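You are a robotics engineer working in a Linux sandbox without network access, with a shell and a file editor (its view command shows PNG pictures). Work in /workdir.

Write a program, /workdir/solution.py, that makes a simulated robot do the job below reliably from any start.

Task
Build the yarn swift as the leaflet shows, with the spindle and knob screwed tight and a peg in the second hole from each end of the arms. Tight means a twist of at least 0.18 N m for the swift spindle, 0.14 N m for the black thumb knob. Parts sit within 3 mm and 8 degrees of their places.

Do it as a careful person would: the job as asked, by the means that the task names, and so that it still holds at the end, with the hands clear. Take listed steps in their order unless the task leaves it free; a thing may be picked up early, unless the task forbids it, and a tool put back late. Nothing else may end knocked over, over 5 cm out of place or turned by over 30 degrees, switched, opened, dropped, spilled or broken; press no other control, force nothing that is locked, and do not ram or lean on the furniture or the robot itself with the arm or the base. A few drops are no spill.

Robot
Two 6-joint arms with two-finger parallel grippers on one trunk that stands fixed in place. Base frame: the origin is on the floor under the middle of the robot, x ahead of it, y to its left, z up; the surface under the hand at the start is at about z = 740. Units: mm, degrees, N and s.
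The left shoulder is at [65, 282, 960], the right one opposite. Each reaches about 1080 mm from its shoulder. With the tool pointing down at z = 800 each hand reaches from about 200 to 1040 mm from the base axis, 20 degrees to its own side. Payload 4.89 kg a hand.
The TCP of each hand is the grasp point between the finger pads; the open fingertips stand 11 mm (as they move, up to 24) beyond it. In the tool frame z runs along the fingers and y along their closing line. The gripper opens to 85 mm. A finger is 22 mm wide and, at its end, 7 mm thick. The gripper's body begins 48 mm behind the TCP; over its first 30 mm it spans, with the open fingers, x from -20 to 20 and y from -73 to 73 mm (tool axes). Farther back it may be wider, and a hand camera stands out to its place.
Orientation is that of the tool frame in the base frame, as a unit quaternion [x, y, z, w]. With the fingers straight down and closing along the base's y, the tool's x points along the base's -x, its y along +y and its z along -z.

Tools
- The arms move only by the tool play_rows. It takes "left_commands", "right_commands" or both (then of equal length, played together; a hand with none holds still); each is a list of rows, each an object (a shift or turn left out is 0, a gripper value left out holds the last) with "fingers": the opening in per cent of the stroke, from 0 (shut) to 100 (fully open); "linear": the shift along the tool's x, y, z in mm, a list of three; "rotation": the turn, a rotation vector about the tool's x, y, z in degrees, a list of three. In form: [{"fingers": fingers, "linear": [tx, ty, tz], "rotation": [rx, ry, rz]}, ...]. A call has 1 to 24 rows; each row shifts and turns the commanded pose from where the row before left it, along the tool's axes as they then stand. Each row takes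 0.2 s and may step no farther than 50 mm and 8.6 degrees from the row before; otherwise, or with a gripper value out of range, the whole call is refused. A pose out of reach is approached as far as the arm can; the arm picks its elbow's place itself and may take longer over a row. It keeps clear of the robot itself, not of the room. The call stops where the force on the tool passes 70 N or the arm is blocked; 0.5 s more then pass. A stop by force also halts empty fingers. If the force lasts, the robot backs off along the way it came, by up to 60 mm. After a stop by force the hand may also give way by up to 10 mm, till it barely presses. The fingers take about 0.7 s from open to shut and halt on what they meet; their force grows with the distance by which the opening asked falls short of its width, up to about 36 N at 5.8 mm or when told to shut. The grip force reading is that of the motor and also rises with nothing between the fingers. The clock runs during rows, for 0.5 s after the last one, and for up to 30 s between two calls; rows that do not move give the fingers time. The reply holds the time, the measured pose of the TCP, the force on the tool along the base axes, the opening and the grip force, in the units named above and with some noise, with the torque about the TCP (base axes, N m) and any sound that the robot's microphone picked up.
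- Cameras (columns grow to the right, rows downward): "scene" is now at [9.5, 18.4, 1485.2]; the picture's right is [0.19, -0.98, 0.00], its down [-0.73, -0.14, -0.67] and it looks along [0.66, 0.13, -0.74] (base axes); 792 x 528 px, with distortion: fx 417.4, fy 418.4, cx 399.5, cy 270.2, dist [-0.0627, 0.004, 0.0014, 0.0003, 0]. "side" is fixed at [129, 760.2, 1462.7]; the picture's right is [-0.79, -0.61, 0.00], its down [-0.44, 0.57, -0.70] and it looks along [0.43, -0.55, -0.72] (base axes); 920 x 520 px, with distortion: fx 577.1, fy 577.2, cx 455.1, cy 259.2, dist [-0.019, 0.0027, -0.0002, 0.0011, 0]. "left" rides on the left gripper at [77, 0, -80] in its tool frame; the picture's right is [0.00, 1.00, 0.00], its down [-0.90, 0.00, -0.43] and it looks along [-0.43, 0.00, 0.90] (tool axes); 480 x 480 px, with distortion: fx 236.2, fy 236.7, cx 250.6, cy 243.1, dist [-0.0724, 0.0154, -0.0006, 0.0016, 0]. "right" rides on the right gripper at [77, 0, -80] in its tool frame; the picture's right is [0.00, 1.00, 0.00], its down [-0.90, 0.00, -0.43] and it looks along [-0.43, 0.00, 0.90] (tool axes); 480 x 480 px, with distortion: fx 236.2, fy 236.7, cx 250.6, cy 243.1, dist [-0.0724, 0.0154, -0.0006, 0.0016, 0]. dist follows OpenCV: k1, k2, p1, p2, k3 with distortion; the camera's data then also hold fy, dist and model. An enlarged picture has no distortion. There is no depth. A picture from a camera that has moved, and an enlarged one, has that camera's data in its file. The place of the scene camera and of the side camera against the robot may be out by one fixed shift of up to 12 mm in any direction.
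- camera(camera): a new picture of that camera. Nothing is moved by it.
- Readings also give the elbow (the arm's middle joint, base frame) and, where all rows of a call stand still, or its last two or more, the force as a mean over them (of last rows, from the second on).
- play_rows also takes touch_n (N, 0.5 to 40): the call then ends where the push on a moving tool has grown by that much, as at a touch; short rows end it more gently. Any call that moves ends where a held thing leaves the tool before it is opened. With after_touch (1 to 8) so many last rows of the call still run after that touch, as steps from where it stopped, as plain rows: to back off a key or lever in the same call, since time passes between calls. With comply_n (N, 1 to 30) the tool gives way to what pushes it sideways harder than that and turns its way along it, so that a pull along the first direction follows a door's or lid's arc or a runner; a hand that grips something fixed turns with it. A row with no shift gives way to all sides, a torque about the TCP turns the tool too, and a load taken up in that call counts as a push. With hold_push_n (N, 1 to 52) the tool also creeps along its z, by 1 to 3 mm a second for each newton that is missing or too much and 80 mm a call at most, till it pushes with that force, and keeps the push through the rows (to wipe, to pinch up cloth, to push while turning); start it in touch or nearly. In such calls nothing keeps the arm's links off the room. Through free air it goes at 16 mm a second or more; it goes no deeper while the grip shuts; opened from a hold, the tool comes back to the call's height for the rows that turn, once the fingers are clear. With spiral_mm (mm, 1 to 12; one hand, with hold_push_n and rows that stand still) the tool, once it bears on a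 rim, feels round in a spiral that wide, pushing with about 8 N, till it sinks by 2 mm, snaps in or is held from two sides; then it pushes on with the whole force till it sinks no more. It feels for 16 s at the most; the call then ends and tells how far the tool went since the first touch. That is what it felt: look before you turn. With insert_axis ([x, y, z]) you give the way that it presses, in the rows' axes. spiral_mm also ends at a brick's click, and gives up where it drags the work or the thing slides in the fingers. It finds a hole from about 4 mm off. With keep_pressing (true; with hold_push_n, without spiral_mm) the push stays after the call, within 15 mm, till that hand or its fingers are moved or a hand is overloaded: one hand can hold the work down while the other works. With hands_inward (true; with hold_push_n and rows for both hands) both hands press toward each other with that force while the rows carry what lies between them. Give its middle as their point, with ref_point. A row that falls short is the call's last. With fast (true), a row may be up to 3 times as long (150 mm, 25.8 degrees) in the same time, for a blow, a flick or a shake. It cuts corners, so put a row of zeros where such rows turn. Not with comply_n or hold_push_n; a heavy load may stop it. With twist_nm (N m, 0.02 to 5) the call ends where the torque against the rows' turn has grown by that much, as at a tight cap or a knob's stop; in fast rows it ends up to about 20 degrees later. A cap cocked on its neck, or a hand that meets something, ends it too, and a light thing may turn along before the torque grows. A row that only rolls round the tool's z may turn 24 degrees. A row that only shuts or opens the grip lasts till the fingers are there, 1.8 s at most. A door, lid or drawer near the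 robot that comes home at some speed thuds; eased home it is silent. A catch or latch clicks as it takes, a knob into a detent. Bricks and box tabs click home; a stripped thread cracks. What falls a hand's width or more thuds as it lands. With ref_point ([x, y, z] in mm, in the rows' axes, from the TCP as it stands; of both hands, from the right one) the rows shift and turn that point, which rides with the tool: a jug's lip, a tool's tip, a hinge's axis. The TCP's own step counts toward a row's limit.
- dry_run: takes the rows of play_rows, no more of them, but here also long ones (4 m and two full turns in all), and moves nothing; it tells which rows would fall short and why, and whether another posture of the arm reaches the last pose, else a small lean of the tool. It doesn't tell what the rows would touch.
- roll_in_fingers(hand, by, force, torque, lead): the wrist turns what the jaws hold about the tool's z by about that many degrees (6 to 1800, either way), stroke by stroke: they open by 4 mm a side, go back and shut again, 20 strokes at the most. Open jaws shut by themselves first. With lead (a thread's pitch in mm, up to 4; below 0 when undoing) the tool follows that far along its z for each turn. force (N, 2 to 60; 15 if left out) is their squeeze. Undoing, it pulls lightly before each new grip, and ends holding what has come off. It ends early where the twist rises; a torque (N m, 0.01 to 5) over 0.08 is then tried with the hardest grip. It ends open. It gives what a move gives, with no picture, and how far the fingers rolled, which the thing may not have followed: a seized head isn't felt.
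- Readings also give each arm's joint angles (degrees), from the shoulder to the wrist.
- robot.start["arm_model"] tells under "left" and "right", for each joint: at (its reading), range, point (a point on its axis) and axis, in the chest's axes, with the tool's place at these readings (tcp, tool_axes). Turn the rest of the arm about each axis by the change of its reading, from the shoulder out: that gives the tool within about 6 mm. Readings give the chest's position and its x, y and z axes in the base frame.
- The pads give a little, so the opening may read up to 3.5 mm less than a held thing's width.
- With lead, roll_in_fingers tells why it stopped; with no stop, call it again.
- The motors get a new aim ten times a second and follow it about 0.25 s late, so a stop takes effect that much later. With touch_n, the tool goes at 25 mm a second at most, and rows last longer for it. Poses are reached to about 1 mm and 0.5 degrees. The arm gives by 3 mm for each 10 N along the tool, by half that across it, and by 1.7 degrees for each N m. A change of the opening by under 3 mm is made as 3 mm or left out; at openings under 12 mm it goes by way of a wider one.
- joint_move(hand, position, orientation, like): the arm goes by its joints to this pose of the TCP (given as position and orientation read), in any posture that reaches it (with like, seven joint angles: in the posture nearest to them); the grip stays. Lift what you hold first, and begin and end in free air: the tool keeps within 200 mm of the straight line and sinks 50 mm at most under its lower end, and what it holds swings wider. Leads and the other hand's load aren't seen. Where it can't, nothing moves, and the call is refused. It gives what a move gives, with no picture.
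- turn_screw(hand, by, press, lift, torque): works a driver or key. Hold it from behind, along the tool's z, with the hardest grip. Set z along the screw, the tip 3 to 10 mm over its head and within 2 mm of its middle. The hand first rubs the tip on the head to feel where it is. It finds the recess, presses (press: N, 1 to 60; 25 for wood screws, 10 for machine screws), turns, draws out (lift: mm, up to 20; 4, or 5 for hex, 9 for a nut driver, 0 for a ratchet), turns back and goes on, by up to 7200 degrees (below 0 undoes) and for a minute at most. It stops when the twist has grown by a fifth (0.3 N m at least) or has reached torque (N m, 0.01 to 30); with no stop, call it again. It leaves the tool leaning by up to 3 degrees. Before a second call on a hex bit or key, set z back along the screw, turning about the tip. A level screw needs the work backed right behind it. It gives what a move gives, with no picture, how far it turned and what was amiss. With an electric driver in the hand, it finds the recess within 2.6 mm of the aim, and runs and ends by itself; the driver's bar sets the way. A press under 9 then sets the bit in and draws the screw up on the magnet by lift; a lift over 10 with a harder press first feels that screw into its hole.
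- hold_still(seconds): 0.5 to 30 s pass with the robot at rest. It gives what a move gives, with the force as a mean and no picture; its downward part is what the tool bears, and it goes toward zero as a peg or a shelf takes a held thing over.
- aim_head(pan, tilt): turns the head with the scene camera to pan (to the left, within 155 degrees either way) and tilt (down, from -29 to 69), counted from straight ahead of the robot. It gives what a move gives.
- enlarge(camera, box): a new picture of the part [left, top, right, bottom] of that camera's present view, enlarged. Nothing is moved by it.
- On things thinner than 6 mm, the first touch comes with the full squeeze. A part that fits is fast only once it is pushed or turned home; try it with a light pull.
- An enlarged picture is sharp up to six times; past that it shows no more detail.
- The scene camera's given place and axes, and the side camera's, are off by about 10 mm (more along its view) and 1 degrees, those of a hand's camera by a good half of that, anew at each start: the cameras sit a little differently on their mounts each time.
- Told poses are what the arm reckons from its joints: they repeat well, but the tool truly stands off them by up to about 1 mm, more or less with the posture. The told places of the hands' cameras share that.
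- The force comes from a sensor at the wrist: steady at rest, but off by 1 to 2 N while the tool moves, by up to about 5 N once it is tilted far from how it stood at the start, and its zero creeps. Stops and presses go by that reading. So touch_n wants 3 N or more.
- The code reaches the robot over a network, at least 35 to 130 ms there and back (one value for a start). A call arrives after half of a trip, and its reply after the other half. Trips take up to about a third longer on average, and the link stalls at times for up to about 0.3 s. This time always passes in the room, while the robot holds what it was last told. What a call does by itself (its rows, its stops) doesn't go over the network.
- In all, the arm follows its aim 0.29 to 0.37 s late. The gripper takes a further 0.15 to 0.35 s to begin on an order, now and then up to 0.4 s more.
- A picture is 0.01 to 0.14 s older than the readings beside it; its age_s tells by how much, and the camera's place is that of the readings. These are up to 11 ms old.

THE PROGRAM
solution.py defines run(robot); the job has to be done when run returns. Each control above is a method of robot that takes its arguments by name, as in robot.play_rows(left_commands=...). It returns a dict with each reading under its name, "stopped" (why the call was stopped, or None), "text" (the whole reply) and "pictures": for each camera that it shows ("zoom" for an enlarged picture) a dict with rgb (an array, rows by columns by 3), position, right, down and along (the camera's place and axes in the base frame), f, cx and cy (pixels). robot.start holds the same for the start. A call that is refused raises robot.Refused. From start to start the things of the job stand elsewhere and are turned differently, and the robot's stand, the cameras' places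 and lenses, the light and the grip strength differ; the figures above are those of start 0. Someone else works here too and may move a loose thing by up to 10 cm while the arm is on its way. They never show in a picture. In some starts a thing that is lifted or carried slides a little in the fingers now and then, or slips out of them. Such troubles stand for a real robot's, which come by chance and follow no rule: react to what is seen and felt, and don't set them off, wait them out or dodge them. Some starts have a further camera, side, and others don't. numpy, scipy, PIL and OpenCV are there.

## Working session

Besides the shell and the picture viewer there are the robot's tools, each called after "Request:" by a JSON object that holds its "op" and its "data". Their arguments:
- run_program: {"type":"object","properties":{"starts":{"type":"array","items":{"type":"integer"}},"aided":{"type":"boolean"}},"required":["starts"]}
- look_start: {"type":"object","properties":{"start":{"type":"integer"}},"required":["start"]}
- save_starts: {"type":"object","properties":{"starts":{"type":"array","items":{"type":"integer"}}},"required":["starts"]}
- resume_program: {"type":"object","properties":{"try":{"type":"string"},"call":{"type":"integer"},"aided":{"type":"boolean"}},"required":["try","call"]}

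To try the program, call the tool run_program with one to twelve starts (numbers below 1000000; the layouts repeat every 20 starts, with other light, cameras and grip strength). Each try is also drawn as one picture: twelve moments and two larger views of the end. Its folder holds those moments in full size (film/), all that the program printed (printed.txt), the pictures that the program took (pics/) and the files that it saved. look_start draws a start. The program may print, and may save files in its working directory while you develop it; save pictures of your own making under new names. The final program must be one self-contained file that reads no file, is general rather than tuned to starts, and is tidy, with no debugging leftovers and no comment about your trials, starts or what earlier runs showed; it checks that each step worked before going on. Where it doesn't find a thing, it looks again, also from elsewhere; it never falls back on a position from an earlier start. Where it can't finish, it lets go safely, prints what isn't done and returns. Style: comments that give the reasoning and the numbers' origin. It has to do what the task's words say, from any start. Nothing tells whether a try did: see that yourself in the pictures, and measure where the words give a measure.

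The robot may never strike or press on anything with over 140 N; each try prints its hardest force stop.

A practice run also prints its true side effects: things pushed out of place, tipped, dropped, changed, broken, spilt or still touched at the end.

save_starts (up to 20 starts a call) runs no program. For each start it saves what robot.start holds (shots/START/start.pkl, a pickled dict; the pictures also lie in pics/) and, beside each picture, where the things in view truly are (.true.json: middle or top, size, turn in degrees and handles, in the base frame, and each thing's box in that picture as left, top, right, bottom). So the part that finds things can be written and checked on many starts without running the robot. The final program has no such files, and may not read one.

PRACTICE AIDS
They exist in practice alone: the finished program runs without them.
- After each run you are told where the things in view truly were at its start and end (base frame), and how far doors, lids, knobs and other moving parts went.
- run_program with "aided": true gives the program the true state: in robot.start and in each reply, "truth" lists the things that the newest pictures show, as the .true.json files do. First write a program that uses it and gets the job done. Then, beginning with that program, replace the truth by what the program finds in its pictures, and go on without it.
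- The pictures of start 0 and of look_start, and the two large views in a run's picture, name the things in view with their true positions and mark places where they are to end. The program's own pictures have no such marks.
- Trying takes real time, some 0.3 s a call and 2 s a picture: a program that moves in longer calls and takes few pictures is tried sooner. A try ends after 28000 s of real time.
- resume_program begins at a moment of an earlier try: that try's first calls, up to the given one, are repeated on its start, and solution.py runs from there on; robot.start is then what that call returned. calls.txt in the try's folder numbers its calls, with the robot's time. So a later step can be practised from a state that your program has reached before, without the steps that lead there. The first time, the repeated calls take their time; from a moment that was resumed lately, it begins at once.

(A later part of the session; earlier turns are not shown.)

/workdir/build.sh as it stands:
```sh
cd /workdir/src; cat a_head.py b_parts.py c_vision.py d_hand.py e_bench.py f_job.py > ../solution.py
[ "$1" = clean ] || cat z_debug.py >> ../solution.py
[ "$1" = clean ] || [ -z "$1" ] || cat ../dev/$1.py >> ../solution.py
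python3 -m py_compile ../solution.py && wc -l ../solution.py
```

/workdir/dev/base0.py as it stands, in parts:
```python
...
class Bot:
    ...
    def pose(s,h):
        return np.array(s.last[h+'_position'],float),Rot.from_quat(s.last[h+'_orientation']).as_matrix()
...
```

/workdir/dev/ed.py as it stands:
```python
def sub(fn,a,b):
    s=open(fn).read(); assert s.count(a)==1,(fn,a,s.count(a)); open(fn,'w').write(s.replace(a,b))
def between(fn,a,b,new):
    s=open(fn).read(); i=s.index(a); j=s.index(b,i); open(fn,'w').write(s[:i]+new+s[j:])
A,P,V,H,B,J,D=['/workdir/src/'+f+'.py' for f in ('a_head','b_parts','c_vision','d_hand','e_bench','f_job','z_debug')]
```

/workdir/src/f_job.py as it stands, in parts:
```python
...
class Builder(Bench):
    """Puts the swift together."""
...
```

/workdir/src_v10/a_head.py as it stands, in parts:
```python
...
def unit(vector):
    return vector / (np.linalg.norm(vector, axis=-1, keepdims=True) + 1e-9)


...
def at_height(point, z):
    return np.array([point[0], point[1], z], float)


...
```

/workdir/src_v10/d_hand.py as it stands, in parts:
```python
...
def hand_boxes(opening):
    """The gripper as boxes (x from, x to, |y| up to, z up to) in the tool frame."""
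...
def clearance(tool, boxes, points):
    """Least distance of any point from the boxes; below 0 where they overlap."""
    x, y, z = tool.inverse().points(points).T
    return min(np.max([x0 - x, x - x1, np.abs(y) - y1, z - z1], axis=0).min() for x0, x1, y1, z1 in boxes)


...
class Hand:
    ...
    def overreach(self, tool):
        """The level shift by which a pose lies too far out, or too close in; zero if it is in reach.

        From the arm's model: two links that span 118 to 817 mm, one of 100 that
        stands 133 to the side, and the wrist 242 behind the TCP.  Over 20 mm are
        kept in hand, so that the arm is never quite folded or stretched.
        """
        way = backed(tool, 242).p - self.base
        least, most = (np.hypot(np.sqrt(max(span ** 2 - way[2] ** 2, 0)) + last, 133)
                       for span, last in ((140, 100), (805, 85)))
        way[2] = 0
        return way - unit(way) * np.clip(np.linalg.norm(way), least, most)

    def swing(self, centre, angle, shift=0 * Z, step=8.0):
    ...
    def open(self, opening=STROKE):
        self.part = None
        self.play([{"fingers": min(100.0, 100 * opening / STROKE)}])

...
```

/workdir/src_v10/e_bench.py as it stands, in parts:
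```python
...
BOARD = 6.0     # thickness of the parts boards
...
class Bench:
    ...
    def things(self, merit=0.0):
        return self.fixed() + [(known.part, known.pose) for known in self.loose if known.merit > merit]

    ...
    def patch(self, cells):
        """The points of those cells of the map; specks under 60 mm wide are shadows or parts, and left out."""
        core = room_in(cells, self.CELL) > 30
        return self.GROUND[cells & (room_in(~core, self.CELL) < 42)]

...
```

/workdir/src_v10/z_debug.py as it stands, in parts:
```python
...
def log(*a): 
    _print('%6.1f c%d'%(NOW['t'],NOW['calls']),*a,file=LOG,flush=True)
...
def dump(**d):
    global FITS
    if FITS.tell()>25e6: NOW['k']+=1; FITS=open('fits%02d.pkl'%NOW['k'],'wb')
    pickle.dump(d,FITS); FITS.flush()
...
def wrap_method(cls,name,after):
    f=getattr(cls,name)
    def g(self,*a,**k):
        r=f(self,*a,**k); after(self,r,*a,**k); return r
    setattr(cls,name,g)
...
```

```bash
cd /workdir; cp solution.py solution_059.py.bak; grep -h "washer" runs/057_start176/printed.txt runs/057_start179/printed.txt; grep -n "washer" runs/057_start176/log.txt runs/057_start179/log.txt | grep -v spot | cut -c1-220
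```

```text
Run 012: discs/arms go over rod fine. Knob: bottom 849 on rod -> home 839 (1mm over washer), ~6.6 turns pitch 1.25, base turns at .22 Nm; arms don't spin. Pegs loose fit, home 813..919 (TCP 881 if gripped at 815, width 15.5); DON'T press (3N on arm end + release threw other peg out).
Real program lives in src/*.py (cat a..f -> solution.py via build.sh; z_debug.py only for practice). dev/vt.py = offline vision test lib. Tighten by pressing (~15N) one-handed. Slides in hand: ~3mm down + 3deg.
Run 014 (first full, aided only for logging; 0,4,5): all reach knob. Problems: spindle in-hand fit 3deg bias; dark arm 31/20 short; pegs jam ~7mm short & get thrown out; right arm reach = ~900 from (60,-420) w/ tool down (base axes at (60,+-420), UR 425+392+100, P5=TCP-242z). Peg experiments: resume 014_start4 call 713 (dev/x*.py via xb.sh)
015: peg 1.8mm off catches on chamfer (2.5 in), tilts arm 3deg with only 1N, then snaps -> other pegs ejected. Plan: precise aim + release at mouth so it drops in.
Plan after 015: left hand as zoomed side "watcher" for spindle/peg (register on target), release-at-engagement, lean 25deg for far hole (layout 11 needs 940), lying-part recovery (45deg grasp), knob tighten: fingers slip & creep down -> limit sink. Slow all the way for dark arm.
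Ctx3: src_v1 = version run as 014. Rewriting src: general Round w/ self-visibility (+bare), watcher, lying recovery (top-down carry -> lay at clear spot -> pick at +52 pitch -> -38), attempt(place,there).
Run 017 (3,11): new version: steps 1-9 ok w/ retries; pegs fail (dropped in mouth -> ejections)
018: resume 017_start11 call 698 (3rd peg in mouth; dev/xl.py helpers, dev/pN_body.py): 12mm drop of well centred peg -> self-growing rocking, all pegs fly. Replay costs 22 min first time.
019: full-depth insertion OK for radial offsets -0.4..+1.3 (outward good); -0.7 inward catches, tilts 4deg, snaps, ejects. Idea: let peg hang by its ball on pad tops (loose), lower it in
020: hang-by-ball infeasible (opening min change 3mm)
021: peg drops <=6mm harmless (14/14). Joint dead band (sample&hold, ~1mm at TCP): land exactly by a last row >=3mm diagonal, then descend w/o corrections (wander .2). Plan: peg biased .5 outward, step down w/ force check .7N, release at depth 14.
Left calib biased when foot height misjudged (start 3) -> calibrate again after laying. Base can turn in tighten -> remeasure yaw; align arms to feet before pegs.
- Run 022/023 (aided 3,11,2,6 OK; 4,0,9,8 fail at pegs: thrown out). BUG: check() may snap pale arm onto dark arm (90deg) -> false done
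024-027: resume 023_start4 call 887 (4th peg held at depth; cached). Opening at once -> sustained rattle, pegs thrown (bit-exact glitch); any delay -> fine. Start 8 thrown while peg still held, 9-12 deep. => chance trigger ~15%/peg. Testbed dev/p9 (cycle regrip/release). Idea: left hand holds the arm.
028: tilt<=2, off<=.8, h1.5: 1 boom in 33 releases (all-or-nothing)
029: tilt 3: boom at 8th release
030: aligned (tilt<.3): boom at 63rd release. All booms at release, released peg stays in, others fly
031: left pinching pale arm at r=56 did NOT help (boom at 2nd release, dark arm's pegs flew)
018 re-read: ONE peg alone sustains rattle (lateral, ~15 rad/s), arms calm once it is out. Next: V2 cage release (open to ~18.5 first), V1 no drop
032: cage release (17.5 first), tilt 3: boom at 17th
722 the brass washer stopped 19 mm short; trying again
736 the brass washer stopped 18 mm short; trying again
749 the brass washer stopped 20 mm short; trying again
766 the brass washer stopped 19 mm short; trying again
782 the brass washer stopped 20 mm short; trying again
789 the brass washer slipped out of the fingers; starting this step again
798 the brass washer is not in its place
runs/057_start176/log.txt:212: 692.8 c413   fit#83 measure_disc brass washer q 0.69 [ 694.1 -382.8  739.5] tilt 0.0 yaw 0.0 d [ 2.  -0.  -3.5] | ERR [ 0.1  0.2 -0. ] tilt 0
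runs/057_start176/log.txt:213: 692.8 c413   fit#84 measure_disc brass washer q 0.69 [ 694.2 -382.8  739.5] tilt 0.3 yaw -0.0 d [ 2.   0.  -3.2] | ERR [ 0.1  0.2 -0. ] tilt 0
runs/057_start176/log.txt:214: 692.8 c413   fit#85 measure_disc brass washer q 0.69 [ 694.2 -382.8  739.4] tilt 0.4 yaw -0.0 d [ 0.  0. -0.] | ERR [ 0.1  0.2 -0.1] tilt 0
runs/057_start176/log.txt:215: 692.8 c413   grasp right brass washer [ 694.1 -382.8  740. ] tilt 0.0 yaw -0.0 tool yaw 90 pitch -20 open 40 room 8.0
runs/057_start176/log.txt:216: 699.7 c416   fit#86 pick brass washer q 0.63 [ 693.9 -383.4  740. ] tilt 0.0 yaw -0.0 d [-0.2 -0.6  0. ] | ERR [-0.1 -0.4  0.5] tilt 0
runs/057_start176/log.txt:218: 714.2 c424   fit#87 measure_grip brass washer q 0.65 [620.8  52.3 873. ] tilt 1.1 yaw -90.7 d [ 2.   0.3 -1. ] | ERR [ 0.7  0.3 -1.5] tilt 0
runs/057_start176/log.txt:225: 722.4 c430 >>> the brass washer stopped 19 mm short; trying again
runs/057_start176/log.txt:227: 727.6 c434   fit#90 measure_grip brass washer q 0.66 [615.3  50.3 874. ] tilt 0.5 yaw -90.7 d [ 0.7  0.3 -0.4] | ERR [ 2.2  0.4 -1.5] tilt 1
runs/057_start176/log.txt:234: 735.9 c440 >>> the brass washer stopped 18 mm short; trying again
runs/057_start176/log.txt:236: 741.1 c444   fit#93 measure_grip brass washer q 0.66 [614.6  51.  875. ] tilt 0.5 yaw -90.7 d [ 0.  -0.3 -0.3] | ERR [ 1.6 -0.  -1.5] tilt 1
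runs/057_start176/log.txt:243: 749.3 c450 >>> the brass washer stopped 20 mm short; trying again
runs/057_start176/log.txt:245: 754.5 c454   fit#96 measure_grip brass washer q 0.66 [614.4  50.7 874.7] tilt 0.1 yaw -90.3 d [ 0.1 -0.   0.1] | ERR [ 2.4 -0.3 -1.8] tilt 1
runs/057_start176/log.txt:252: 765.7 c462 >>> the brass washer stopped 19 mm short; trying again
runs/057_start176/log.txt:254: 770.9 c466   fit#99 measure_grip brass washer q 0.66 [613.6  51.2 875.1] tilt 0.1 yaw -90.7 d [-0.1  0.1  0. ] | ERR [ 1.6  0.2 -1.4] tilt 1
runs/057_start176/log.txt:261: 781.9 c474 >>> the brass washer stopped 20 mm short; trying again
runs/057_start176/log.txt:263: 786.9 c478   fit#102 measure_grip brass washer q 0.64 [614.5  51.2 875. ] tilt 0.1 yaw -90.1 d [ 0.4  0.4 -0.3] | ERR [ 2.5  0.2 -1.5] tilt 2
runs/057_start176/log.txt:269: 788.8 c481 >>> the brass washer slipped out of the fingers; starting this step again
runs/057_start176/log.txt:270: 795.7 c487   fit#105 is_seated brass washer q 0.12 [569.4  52.  835.6] tilt 0.0 yaw 0.0 d [0.5 0.5 3.6] | ERR [-77.6  11.   96.1] tilt 0
runs/057_start176/log.txt:272: 798.0 c489 >>> the brass washer is not in its place
runs/057_start176/log.txt:289: 813.4 c499   fit#109 measure_disc brass washer q 0.63 [646.5  41.1 739.3] tilt 0.0 yaw 0.0 d [ 0.8  0.2 -3.7] | ERR [-0.5  0.1 -0.2] tilt 0
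runs/057_start176/log.txt:290: 813.4 c499   fit#110 measure_disc brass washer q 0.63 [646.5  41.1 739.3] tilt 0.2 yaw 0.0 d [ 0.7  0.2 -3.2] | ERR [-0.5  0.1 -0.2] tilt 0
runs/057_start176/log.txt:291: 813.4 c499   fit#111 measure_disc brass washer q 0.63 [646.5  41.1 739.3] tilt 0.3 yaw 0.0 d [-0.  0. -0.] | ERR [-0.5  0.1 -0.2] tilt 0
runs/057_start176/log.txt:292: 813.4 c499   fit#112 measure_disc brass washer q 0.63 [646.5  41.1 739.3] tilt 0.2 yaw 0.0 d [ 0.5  0.  -3.2] | ERR [-0.5  0.1 -0.2] tilt 0
runs/057_start176/log.txt:293: 813.4 c499   fit#113 measure_disc brass washer q 0.63 [646.4  41.1 739.3] tilt 0.3 yaw 0.0 d [ 0.4  0.  -3.2] | ERR [-0.5  0.1 -0.2] tilt 0
runs/057_start176/log.txt:294: 813.4 c499   fit#114 measure_disc brass washer q 0.19 [651.   42.4 753.6] tilt 90.0 yaw -15.5 d [ 9.7  1.5 -1.4] | ERR [8.3 0.2 9.6] tilt 0
runs/057_start176/log.txt:295: 813.4 c499   fit#115 measure_disc brass washer q 0.14 [650.9  42.1 753.7] tilt 90.0 yaw 40.5 d [ 9.   3.4 -1.3] | ERR [7.3 4.  9.7] tilt 0
runs/057_start176/log.txt:296: 813.4 c499   fit#116 measure_disc brass washer q 0.19 [647.9  43.6 751.9] tilt 90.0 yaw 59.3 d [ 4.4  6.5 -3.1] | ERR [3.2 6.4 7.9] tilt 0
runs/057_start176/log.txt:297: 813.4 c499   fit#117 measure_disc brass washer q 0.07 [647.   44.9 751.8] tilt 90.0 yaw 85.3 d [ 1.3  8.5 -3.2] | ERR [0.3 8.4 7.8] tilt 0
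runs/057_start176/log.txt:298: 813.4 c499   fit#118 measure_disc brass washer q 0.13 [648.1  46.6 752.7] tilt 90.0 yaw 131.1 d [ 0.2  9.6 -2.3] | ERR [-1.8  9.   8.7] tilt 0
runs/057_start176/log.txt:299: 813.4 c499   fit#119 measure_disc brass washer q 0.10 [651.3  39.1 751.9] tilt 90.0 yaw 148.3 d [ 1.7  0.4 -3.1] | ERR [0.5 0.5 7.9] tilt 0
runs/057_start176/log.txt:300: 813.4 c499   fit#120 measure_disc brass washer q 0.15 [650.5  42.5 753.4] tilt 90.0 yaw -173.0 d [ 0.3  1.6 -1.6] | ERR [-0.9  0.9  9.4] tilt 0
runs/057_start176/log.txt:301: 813.4 c499   fit#121 measure_disc brass washer q 0.17 [650.4  41.5 753.7] tilt 90.0 yaw -157.5 d [ 0.8 -1.7 -1.3] | ERR [-0.8 -1.2  9.7] tilt 0
runs/057_start176/log.txt:302: 813.4 c499   fit#122 measure_disc brass washer q 0.11 [651.4  43.6 751.3] tilt 90.0 yaw -116.5 d [ 3.4 -1.2 -3.7] | ERR [ 2.4 -1.4  7.3] tilt 0
runs/057_start176/log.txt:303: 813.4 c499   fit#123 measure_disc brass washer q 0.06 [652.8  45.1 753.2] tilt 90.0 yaw -90.0 d [ 7.1 -0.4 -1.8] | ERR [ 5.8 -0.4  9.2] tilt 0
runs/057_start176/log.txt:304: 813.4 c499   fit#124 measure_disc brass washer q 0.13 [647.7  40.7 752. ] tilt 90.0 yaw -56.1 d [ 4.2 -4.1 -3. ] | ERR [ 3.2 -4.   8. ] tilt 0
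runs/057_start176/log.txt:305: 813.4 c499   fit#125 measure_disc brass washer q 0.18 [649.1  40.  751.7] tilt 90.0 yaw -28.7 d [ 7.2 -3.2 -3.3] | ERR [ 6.  -3.2  7.7] tilt 0
runs/057_start176/log.txt:306: 813.4 c499   fit#126 measure_disc brass washer q 0.16 [650.7  42.7 752.1] tilt 96.3 yaw -13.6 d [-0.2  0.3 -1.4] | ERR [8.1 0.7 7.6] tilt 0
runs/057_start176/log.txt:307: 813.4 c499   fit#127 measure_disc brass washer q 0.19 [647.9  43.5 751.7] tilt 90.6 yaw 58.7 d [ 0.  -0.  -0.2] | ERR [3.3 6.4 7.6] tilt 0
runs/057_start176/log.txt:308: 813.4 c499   fit#128 measure_disc brass washer q 0.18 [649.   39.8 751.7] tilt 91.4 yaw -27.3 d [-0.  -0.2  0.1] | ERR [ 6.  -3.3  7.6] tilt 0
runs/057_start176/log.txt:309: 813.4 c499   no grasp right brass washer [646.5  41.1 740. ] tilt 0.0 yaw 0.0
runs/057_start176/log.txt:310: 813.4 c499   grasp right brass washer [646.5  41.1 740. ] tilt 0.0 yaw 0.0 tool yaw -0 pitch 45 open 32 room 1.9
runs/057_start176/log.txt:311: 813.4 c499   grasp left brass washer [646.5  41.1 740. ] tilt 0.0 yaw 0.0 tool yaw -0 pitch 45 open 32 room 1.9
runs/057_start176/log.txt:340: 881.7 c526   fit#132 measure_disc brass washer q 0.64 [646.3  41.3 740.1] tilt 0.0 yaw 0.0 d [ 1.5  2.8 -2.9] | ERR [-0.7  0.3  0.6] tilt 0
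runs/057_start176/log.txt:341: 881.7 c526   fit#133 measure_disc brass washer q 0.64 [646.3  41.3 740. ] tilt 0.5 yaw -0.0 d [ 1.4  2.7 -2.3] | ERR [-0.7  0.3  0.5] tilt 0
runs/057_start176/log.txt:342: 881.7 c526   fit#134 measure_disc brass washer q 0.64 [646.3  41.3 740. ] tilt 0.5 yaw -0.0 d [-0.  -0.1 -0. ] | ERR [-0.7  0.3  0.5] tilt 0
runs/057_start176/log.txt:343: 881.7 c526   fit#135 measure_disc brass washer q 0.64 [646.3  41.3 740. ] tilt 0.5 yaw 0.0 d [ 1.3  2.4 -2.3] | ERR [-0.7  0.3  0.5] tilt 0
runs/057_start176/log.txt:344: 881.7 c526   fit#136 measure_disc brass washer q 0.64 [646.3  41.3 740. ] tilt 0.5 yaw 0.0 d [ 1.3  2.4 -2.3] | ERR [-0.7  0.3  0.5] tilt 0
runs/057_start176/log.txt:345: 881.7 c526   fit#137 measure_disc brass washer q 0.18 [652.9  43.8 753.2] tilt 90.0 yaw 4.4 d [12.6  5.2 -1.8] | ERR [10.4  3.1  9.2] tilt 0
runs/057_start176/log.txt:346: 881.7 c526   fit#138 measure_disc brass washer q 0.17 [641.9  39.3 755.3] tilt 90.0 yaw 33.3 d [0.9 3.  0.3] | ERR [-1.4  0.8 11.3] tilt 0
runs/057_start176/log.txt:347: 881.7 c526   fit#139 measure_disc brass washer q 0.15 [641.9  39.9 751.9] tilt 90.0 yaw 55.5 d [-0.7  5.3 -3.1] | ERR [-2.6  2.6  7.9] tilt 0
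runs/057_start176/log.txt:348: 881.7 c526   fit#140 measure_disc brass washer q 0.14 [640.5  36.1 756.2] tilt 90.0 yaw 96.7 d [-4.4  2.1  1.2] | ERR [-7.1 -0.4 12.2] tilt 0
runs/057_start176/log.txt:349: 881.7 c526   fit#141 measure_disc brass washer q 0.18 [642.7  40.7 752.4] tilt 90.0 yaw 117.7 d [-4.4  6.  -2.6] | ERR [-6.4  3.6  8.4] tilt 0
runs/057_start176/log.txt:350: 881.7 c526   fit#142 measure_disc brass washer q 0.20 [643.6  41.7 754.6] tilt 90.0 yaw 155.6 d [-5.2  5.4 -0.4] | ERR [-7.5  2.6 10.6] tilt 0
runs/057_start176/log.txt:351: 881.7 c526   fit#143 measure_disc brass washer q 0.18 [642.6  40.2 753.1] tilt 90.0 yaw 166.7 d [-6.7  1.6 -1.9] | ERR [-8.8  0.2  9.1] tilt 0
runs/057_start176/log.txt:352: 881.7 c526   fit#144 measure_disc brass washer q 0.20 [643.9  39.5 754.1] tilt 90.0 yaw -152.1 d [-4.9 -1.3 -0.9] | ERR [-7.1 -3.6 10.1] tilt 0
runs/057_start176/log.txt:353: 881.7 c526   fit#145 measure_disc brass washer q 0.22 [643.   42.3 752.4] tilt 90.0 yaw -124.6 d [-4.1 -0.1 -2.6] | ERR [-6.6 -2.4  8.4] tilt 0
runs/057_start176/log.txt:354: 881.7 c526   fit#146 measure_disc brass washer q 0.14 [639.7  45.6 756.4] tilt 90.0 yaw -89.6 d [-5.2  2.6  1.4] | ERR [-7.3  0.1 12.4] tilt 0
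runs/057_start176/log.txt:355: 881.7 c526   fit#147 measure_disc brass washer q 0.08 [640.8  43.5 753.4] tilt 90.0 yaw -68.8 d [-1.8  1.  -1.6] | ERR [-4.6 -1.7  9.4] tilt 0
runs/057_start176/log.txt:356: 881.7 c526   fit#148 measure_disc brass washer q 0.08 [648.5  49.9 756.1] tilt 90.0 yaw -41.9 d [7.5 9.1 1.1] | ERR [ 4.8  5.9 12.1] tilt 0
runs/057_start176/log.txt:357: 881.7 c526   fit#149 measure_disc brass washer q 0.19 [643.1  42.3 752. ] tilt 94.1 yaw -125.2 d [ 0.1  0.  -0.3] | ERR [-6.5 -2.4  7.7] tilt 0
runs/057_start176/log.txt:358: 881.7 c526   fit#150 measure_disc brass washer q 0.24 [641.4  41.9 754.9] tilt 106.7 yaw 150.1 d [-2.2  0.3  0.4] | ERR [-9.3  3.1  9.6] tilt 0
runs/057_start176/log.txt:359: 881.7 c526   fit#151 measure_disc brass washer q 0.19 [643.8  40.1 753.6] tilt 87.9 yaw -146.9 d [-0.   0.6 -0.5] | ERR [-6.9 -3.4  9.8] tilt 0
runs/057_start176/log.txt:360: 881.7 c526   grasp right brass washer [646.3  41.3 740. ] tilt 0.0 yaw -0.0 tool yaw -0 pitch 0 open 40 room 8.0
runs/057_start176/log.txt:361: 891.8 c529   fit#152 pick brass washer q 0.65 [646.1  41.3 740. ] tilt 0.0 yaw -0.0 d [-0.2 -0.1  0. ] | ERR [-0.9  0.3  0.5] tilt 0
runs/057_start176/log.txt:363: 902.4 c536   fit#153 measure_grip brass washer q 0.56 [534.7  51.3 873.6] tilt 1.4 yaw -0.0 d [ 1.2  0.5 -1.5] | ERR [ 0.6  0.3 -0.9] tilt 0
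runs/057_start176/log.txt:371: 926.2 c554   fit#156 is_seated brass washer q 0.60 [490.1  50.6 828.4] tilt 0.0 yaw 0.0 d [ 1.2  1.3 -3.6] | ERR [ 0.1 -0.4 -0.1] tilt 0
runs/057_start176/log.txt:372: 926.2 c554 >>> done: slide on the washer
runs/057_start176/log.txt:384: 956.9 c573   fit#163 check brass washer q 0.55 [489.8  50.5 829. ] tilt 0.0 yaw 0.0 d [-0.3 -0.2  0. ] | ERR [-0.2 -0.5  0.5] tilt 0
runs/057_start179/log.txt:203: 687.9 c417   fit#76 measure_disc brass washer q 0.72 [ 736.3 -332.1  739.9] tilt 0.0 yaw 0.0 d [ 1.6 -0.6 -3.1] | ERR [-0.7 -0.1  0.4] tilt 0
runs/057_start179/log.txt:204: 687.9 c417   fit#77 measure_disc brass washer q 0.72 [ 736.3 -332.2  739.9] tilt 0.3 yaw 0.0 d [ 1.6 -0.6 -2.8] | ERR [-0.7 -0.2  0.4] tilt 0
runs/057_start179/log.txt:205: 687.9 c417   fit#78 measure_disc brass washer q 0.72 [ 736.3 -332.2  739.9] tilt 0.4 yaw 0.0 d [ 0. -0. -0.] | ERR [-0.7 -0.2  0.4] tilt 0
runs/057_start179/log.txt:206: 687.9 c417   grasp right brass washer [ 736.3 -332.1  740. ] tilt 0.0 yaw 0.0 tool yaw -70 pitch 0 open 40 room 6.9
runs/057_start179/log.txt:207: 695.4 c421   fit#79 pick brass washer q 0.67 [ 736.3 -331.6  740. ] tilt 0.0 yaw 0.0 d [0.1 0.5 0. ] | ERR [-0.7  0.4  0.5] tilt 0
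runs/057_start179/log.txt:210: 710.2 c429   fit#80 measure_grip brass washer q 0.60 [644.  101.6 872.8] tilt 1.6 yaw 70.4 d [ 1.2  0.2 -1.3] | ERR [ 0.9 -0.3 -1.7] tilt 0
runs/057_start179/log.txt:218: 736.0 c449   fit#83 is_seated brass washer q 0.59 [597.6 103.  828.9] tilt 0.0 yaw 0.0 d [-1.2  0.7 -3.1] | ERR [-0.4 -0.   0.4] tilt 0
runs/057_start179/log.txt:219: 736.0 c449 >>> done: slide on the washer
runs/057_start179/log.txt:231: 766.0 c469   fit#90 check brass washer q 0.56 [598.1 103.2 829. ] tilt 0.0 yaw 0.0 d [0.5 0.2 0. ] | ERR [0.1 0.2 0.5] tilt 0
```

```bash
cd /workdir/dev && python3 - <<'EOF'
from ed import *
sub(H, """        way[2] = 0
        return way - unit(way) * np.clip(np.linalg.norm(way), least, most)
""", """        distance = np.linalg.norm(way[:2])
        return unit(at_height(way, 0)) * (distance - np.clip(distance, least, most))
""")
EOF
cd /workdir; sh build.sh
```

```text
2309 ../solution.py
```

```bash
cd /workdir; cat > dev/towasher.py <<'EOF'

_steps=Builder.steps
Builder.steps=lambda self:_steps(self)[:8]
def _pg(b,r,h,part,pose,g):
    if r is not None and part.round and pose.p[2]<743:
        NOW['n']+=1
        pickle.dump(dict(relief=b.relief,pose=tuple(pose),tool=tuple(r.tool),opening=r.opening,things=[(p.name,tuple(q)) for p,q in b.things()],truth=NOW.get('truth')),open('relief%03d.pkl'%NOW['n'],'wb'))
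        e=b.patch(b.relief==BOARD)+Z*BOARD
        log('  RELIEF#%d'%NOW['n'],'nearest board %.1f'%np.linalg.norm((e-pose.p)[:,:2],axis=1).min(),'off_board %.1f'%clearance(r.tool,hand_boxes(r.opening)[:2],e))
wrap_method(Bench,'plan_grasp',_pg)
EOF
sh build.sh towasher
```

```text
2319 ../solution.py
```

Request:
{"op": "run_program", "data": {"starts": [196,199,176,179,156,159], "aided": true}}

```text
start 196: the program ran to its end; ended at 805 s after 486 calls; force stops 0; side effects: none; picture: runs/060_start196/film.png
truly, at the start (base frame, mm): notched swift foot middle [596.0, 218.0, 752.0], turned 178.0 degrees; swift cross foot middle [605.0, 308.0, 758.0], turned 3.0 degrees; wooden spacer middle [446.0, -277.0, 757.0], turned 33.0 degrees; nylon bearing ring middle [630.0, -118.0, 748.0], turned -159.0 degrees; brass washer middle [694.0, -383.0, 744.0], turned 109.0 degrees; pale swift arm middle [597.0, 468.0, 755.0], turned 3.0 degrees; dark swift arm middle [601.0, 388.0, 755.0], turned 3.0 degrees; yarn peg middle [710.0, -175.0, 800.0], turned -90.0 degrees; yarn peg middle [710.0, -250.0, 800.0], turned -90.0 degrees; yarn peg middle [710.0, -325.0, 800.0], turned -90.0 degrees; yarn peg middle [630.0, -325.0, 800.0], turned -90.0 degrees; swift spindle middle [630.0, -175.0, 801.0], turned -90.0 degrees; black thumb knob middle [467.0, -375.0, 754.0], turned 79.0 degrees; leaflet middle [918.0, 201.0, 873.0], turned -90.0 degrees; parts board middle [601.0, 388.0, 743.0], turned -87.0 degrees; parts board middle [595.0, -250.0, 754.0], turned -90.0 degrees
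truly, at the end (base frame, mm): notched swift foot middle [570.0, 53.0, 752.0], turned 133.0 degrees; swift cross foot middle [570.0, 53.0, 752.0], turned 44.0 degrees; wooden spacer middle [570.0, 54.0, 791.0], turned 34.0 degrees; nylon bearing ring middle [570.0, 54.0, 806.0], turned 121.0 degrees; brass washer middle [570.0, 54.0, 833.0], turned -170.0 degrees; pale swift arm middle [570.0, 54.0, 820.0], turned -45.0 degrees; dark swift arm middle [570.0, 54.0, 820.0], turned 45.0 degrees; yarn peg middle [710.0, -175.0, 800.0], turned -90.0 degrees; yarn peg middle [710.0, -250.0, 800.0], turned -90.0 degrees; yarn peg middle [710.0, -325.0, 800.0], turned -90.0 degrees; yarn peg middle [630.0, -325.0, 800.0], turned -90.0 degrees; swift spindle middle [570.0, 53.0, 796.0], turned -110.0 degrees; black thumb knob middle [467.0, -375.0, 754.0], turned 79.0 degrees; parts board middle [601.0, 388.0, 743.0], turned -87.0 degrees; parts board middle [595.0, -250.0, 754.0], turned -90.0 degrees
198 the cross foot stopped 11 mm short; trying again
511 the spindle is tight at 0.46 N m

start 199: the program ran to its end; ended at 832 s after 490 calls; force stops 0; side effects: none; picture: runs/060_start199/film.png
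truly, at the start (base frame, mm): notched swift foot middle [624.0, -12.0, 752.0], turned -178.0 degrees; swift cross foot middle [627.0, 363.0, 758.0], turned 0.0 degrees; wooden spacer middle [585.0, -242.0, 757.0], turned 38.0 degrees; nylon bearing ring middle [552.0, -169.0, 750.0], turned -79.0 degrees; brass washer middle [737.0, -332.0, 744.0], turned 6.0 degrees; pale swift arm middle [655.0, 561.0, 755.0], turned -4.0 degrees; dark swift arm middle [626.0, 443.0, 755.0], turned 0.0 degrees; yarn peg middle [760.0, -125.0, 800.0], turned -90.0 degrees; yarn peg middle [760.0, -200.0, 800.0], turned -90.0 degrees; yarn peg middle [760.0, -275.0, 800.0], turned -90.0 degrees; yarn peg middle [680.0, -275.0, 800.0], turned -90.0 degrees; swift spindle middle [680.0, -125.0, 801.0], turned -90.0 degrees; black thumb knob middle [479.0, -267.0, 754.0], turned 46.0 degrees; parts board middle [645.0, -200.0, 754.0], turned -90.0 degrees; parts board middle [626.0, 443.0, 743.0], turned -90.0 degrees
truly, at the end (base frame, mm): notched swift foot middle [602.0, 101.0, 752.0], turned -137.0 degrees; swift cross foot middle [602.0, 101.0, 752.0], turned -47.0 degrees; wooden spacer middle [602.0, 102.0, 791.0], turned 38.0 degrees; nylon bearing ring middle [602.0, 102.0, 806.0], turned -78.0 degrees; brass washer middle [602.0, 102.0, 833.0], turned -60.0 degrees; pale swift arm middle [602.0, 101.0, 820.0], turned 43.0 degrees; dark swift arm middle [602.0, 101.0, 820.0], turned -47.0 degrees; yarn peg middle [759.0, -123.0, 800.0], turned -90.0 degrees; yarn peg middle [760.0, -198.0, 800.0], turned -90.0 degrees; yarn peg middle [759.0, -273.0, 800.0], turned -90.0 degrees; yarn peg middle [680.0, -273.0, 800.0], turned -90.0 degrees; swift spindle middle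 [602.0, 101.0, 796.0], turned -100.0 degrees; black thumb knob middle [479.0, -266.0, 754.0], turned 47.0 degrees; parts board middle [626.0, 443.0, 743.0], turned -90.0 degrees; parts board middle [645.0, -199.0, 754.0], turned -90.0 degrees
494 the spindle is tight at 0.43 N m
753 the right arm stopped in row 1 (right hand): the held thing left the tool; the commanded pose is now the measured one; starting this step again

start 176: the program ran to its end; ended at 762 s after 454 calls; force stops 0; side effects: none; picture: runs/060_start176/film.png
truly, at the start (base frame, mm): notched swift foot middle [596.0, 218.0, 752.0], turned 178.0 degrees; swift cross foot middle [605.0, 308.0, 758.0], turned 3.0 degrees; wooden spacer middle [446.0, -277.0, 757.0], turned 33.0 degrees; nylon bearing ring middle [630.0, -118.0, 748.0], turned -159.0 degrees; brass washer middle [694.0, -383.0, 744.0], turned 109.0 degrees; pale swift arm middle [597.0, 468.0, 755.0], turned 3.0 degrees; dark swift arm middle [601.0, 388.0, 755.0], turned 3.0 degrees; yarn peg middle [710.0, -175.0, 800.0], turned -90.0 degrees; yarn peg middle [710.0, -250.0, 800.0], turned -90.0 degrees; yarn peg middle [710.0, -325.0, 800.0], turned -90.0 degrees; yarn peg middle [630.0, -325.0, 800.0], turned -90.0 degrees; swift spindle middle [630.0, -175.0, 801.0], turned -90.0 degrees; black thumb knob middle [467.0, -375.0, 754.0], turned 79.0 degrees; parts board middle [595.0, -250.0, 754.0], turned -90.0 degrees; parts board middle [601.0, 388.0, 743.0], turned -87.0 degrees; leaflet middle [918.0, 201.0, 873.0], turned -90.0 degrees
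truly, at the end (base frame, mm): notched swift foot middle [571.0, 55.0, 752.0], turned 132.0 degrees; swift cross foot middle [571.0, 55.0, 752.0], turned 43.0 degrees; wooden spacer middle [571.0, 55.0, 791.0], turned 33.0 degrees; nylon bearing ring middle [571.0, 56.0, 806.0], turned 170.0 degrees; brass washer middle [571.0, 55.0, 833.0], turned 20.0 degrees; pale swift arm middle [571.0, 56.0, 820.0], turned -47.0 degrees; dark swift arm middle [571.0, 56.0, 820.0], turned 43.0 degrees; yarn peg middle [710.0, -175.0, 800.0], turned -90.0 degrees; yarn peg middle [710.0, -250.0, 800.0], turned -90.0 degrees; yarn peg middle [710.0, -325.0, 800.0], turned -90.0 degrees; yarn peg middle [630.0, -325.0, 800.0], turned -90.0 degrees; swift spindle middle [571.0, 55.0, 796.0], turned -104.0 degrees; black thumb knob middle [467.0, -375.0, 754.0], turned 79.0 degrees; parts board middle [601.0, 388.0, 743.0], turned -87.0 degrees; parts board middle [595.0, -250.0, 754.0], turned -90.0 degrees
88 the notched foot slipped out of the fingers; starting this step again
105 the notched foot is not in its place
480 the spindle is tight at 0.50 N m

start 179: the program ran to its end; ended at 879 s after 532 calls; force stops 0; side effects: none; picture: runs/060_start179/film.png
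truly, at the start (base frame, mm): notched swift foot middle [624.0, -12.0, 752.0], turned -178.0 degrees; swift cross foot middle [627.0, 363.0, 758.0], turned 0.0 degrees; wooden spacer middle [585.0, -242.0, 757.0], turned 38.0 degrees; nylon bearing ring middle [552.0, -169.0, 750.0], turned -79.0 degrees; brass washer middle [737.0, -332.0, 744.0], turned 6.0 degrees; pale swift arm middle [655.0, 561.0, 755.0], turned -4.0 degrees; dark swift arm middle [626.0, 443.0, 755.0], turned 0.0 degrees; yarn peg middle [760.0, -125.0, 800.0], turned -90.0 degrees; yarn peg middle [760.0, -200.0, 800.0], turned -90.0 degrees; yarn peg middle [760.0, -275.0, 800.0], turned -90.0 degrees; yarn peg middle [680.0, -275.0, 800.0], turned -90.0 degrees; swift spindle middle [680.0, -125.0, 801.0], turned -90.0 degrees; black thumb knob middle [479.0, -267.0, 754.0], turned 46.0 degrees; parts board middle [645.0, -200.0, 754.0], turned -90.0 degrees; parts board middle [626.0, 443.0, 743.0], turned -90.0 degrees
truly, at the end (base frame, mm): notched swift foot middle [598.0, 102.0, 752.0], turned -142.0 degrees; swift cross foot middle [598.0, 101.0, 752.0], turned -51.0 degrees; wooden spacer middle [598.0, 102.0, 791.0], turned 39.0 degrees; nylon bearing ring middle [597.0, 102.0, 806.0], turned -78.0 degrees; brass washer middle [598.0, 102.0, 833.0], turned 102.0 degrees; pale swift arm middle [598.0, 102.0, 820.0], turned 39.0 degrees; dark swift arm middle [598.0, 102.0, 820.0], turned -51.0 degrees; yarn peg middle [759.0, -123.0, 800.0], turned -90.0 degrees; yarn peg middle [760.0, -198.0, 800.0], turned -90.0 degrees; yarn peg middle [760.0, -272.0, 800.0], turned -90.0 degrees; yarn peg middle [680.0, -273.0, 800.0], turned -90.0 degrees; swift spindle middle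 [598.0, 102.0, 796.0], turned -110.0 degrees; black thumb knob middle [479.0, -266.0, 754.0], turned 47.0 degrees; parts board middle [626.0, 443.0, 743.0], turned -90.0 degrees; parts board middle [645.0, -198.0, 754.0], turned -90.0 degrees
195 the cross foot stopped 10 mm short; trying again
496 the spindle is tight at 0.45 N m
736 the fingers missed the brass washer; starting this step again
788 the fingers missed the brass washer; starting this step again

start 156: the program ran to its end; ended at 780 s after 476 calls; force stops 0; side effects: none; picture: runs/060_start156/film.png
truly, at the start (base frame, mm): notched swift foot middle [596.0, 218.0, 752.0], turned 178.0 degrees; swift cross foot middle [605.0, 308.0, 758.0], turned 3.0 degrees; wooden spacer middle [446.0, -277.0, 757.0], turned 33.0 degrees; nylon bearing ring middle [630.0, -118.0, 748.0], turned -159.0 degrees; brass washer middle [694.0, -383.0, 744.0], turned 109.0 degrees; pale swift arm middle [597.0, 468.0, 755.0], turned 3.0 degrees; dark swift arm middle [601.0, 388.0, 755.0], turned 3.0 degrees; yarn peg middle [710.0, -175.0, 800.0], turned -90.0 degrees; yarn peg middle [710.0, -250.0, 800.0], turned -90.0 degrees; yarn peg middle [710.0, -325.0, 800.0], turned -90.0 degrees; yarn peg middle [630.0, -325.0, 800.0], turned -90.0 degrees; swift spindle middle [630.0, -175.0, 801.0], turned -90.0 degrees; black thumb knob middle [467.0, -375.0, 754.0], turned 79.0 degrees; parts board middle [595.0, -250.0, 754.0], turned -90.0 degrees; parts board middle [601.0, 388.0, 743.0], turned -87.0 degrees
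truly, at the end (base frame, mm): notched swift foot middle [570.0, 51.0, 752.0], turned 134.0 degrees; swift cross foot middle [570.0, 51.0, 752.0], turned 44.0 degrees; wooden spacer middle [570.0, 51.0, 791.0], turned 34.0 degrees; nylon bearing ring middle [570.0, 50.0, 806.0], turned 161.0 degrees; brass washer middle [569.0, 51.0, 833.0], turned 19.0 degrees; pale swift arm middle [570.0, 51.0, 820.0], turned -46.0 degrees; dark swift arm middle [570.0, 50.0, 820.0], turned 44.0 degrees; yarn peg middle [710.0, -175.0, 800.0], turned -90.0 degrees; yarn peg middle [710.0, -250.0, 800.0], turned -90.0 degrees; yarn peg middle [710.0, -325.0, 800.0], turned -90.0 degrees; yarn peg middle [630.0, -325.0, 800.0], turned -90.0 degrees; swift spindle middle [570.0, 51.0, 796.0], turned -99.0 degrees; black thumb knob middle [467.0, -375.0, 754.0], turned 79.0 degrees; parts board middle [601.0, 388.0, 743.0], turned -87.0 degrees; parts board middle [595.0, -250.0, 754.0], turned -90.0 degrees
488 the spindle is tight at 0.38 N m

start 159: the program ran to its end; ended at 737 s after 452 calls; force stops 0; side effects: none; picture: runs/060_start159/film.png
truly, at the start (base frame, mm): notched swift foot middle [624.0, -12.0, 752.0], turned -178.0 degrees; swift cross foot middle [627.0, 363.0, 758.0], turned 0.0 degrees; wooden spacer middle [585.0, -242.0, 757.0], turned 38.0 degrees; nylon bearing ring middle [552.0, -169.0, 750.0], turned -79.0 degrees; brass washer middle [737.0, -332.0, 744.0], turned 6.0 degrees; pale swift arm middle [655.0, 561.0, 755.0], turned -4.0 degrees; dark swift arm middle [626.0, 443.0, 755.0], turned 0.0 degrees; yarn peg middle [760.0, -125.0, 800.0], turned -90.0 degrees; yarn peg middle [760.0, -200.0, 800.0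], turned -90.0 degrees; yarn peg middle [760.0, -275.0, 800.0], turned -90.0 degrees; yarn peg middle [680.0, -275.0, 800.0], turned -90.0 degrees; swift spindle middle [680.0, -125.0, 801.0], turned -90.0 degrees; black thumb knob middle [479.0, -267.0, 754.0], turned 46.0 degrees; parts board middle [645.0, -200.0, 754.0], turned -90.0 degrees; parts board middle [626.0, 443.0, 743.0], turned -90.0 degrees; leaflet middle [940.0, 282.0, 873.0], turned -87.0 degrees
truly, at the end (base frame, mm): notched swift foot middle [600.0, 103.0, 752.0], turned -140.0 degrees; swift cross foot middle [600.0, 103.0, 752.0], turned -50.0 degrees; wooden spacer middle [600.0, 104.0, 791.0], turned 39.0 degrees; nylon bearing ring middle [599.0, 103.0, 806.0], turned -78.0 degrees; brass washer middle [600.0, 103.0, 833.0], turned 85.0 degrees; pale swift arm middle [600.0, 103.0, 820.0], turned 40.0 degrees; dark swift arm middle [600.0, 103.0, 820.0], turned -50.0 degrees; yarn peg middle [760.0, -125.0, 800.0], turned -90.0 degrees; yarn peg middle [760.0, -200.0, 800.0], turned -90.0 degrees; yarn peg middle [760.0, -275.0, 800.0], turned -90.0 degrees; yarn peg middle [680.0, -275.0, 800.0], turned -90.0 degrees; swift spindle middle [600.0, 103.0, 796.0], turned -107.0 degrees; black thumb knob middle [479.0, -267.0, 754.0], turned 46.0 degrees; parts board middle [626.0, 443.0, 743.0], turned -90.0 degrees; parts board middle [645.0, -200.0, 754.0], turned -90.0 degrees
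432 the spindle is tight at 0.52 N m
683 the brass washer stopped 20 mm short; trying again
698 the brass washer stopped 21 mm short; trying again
```

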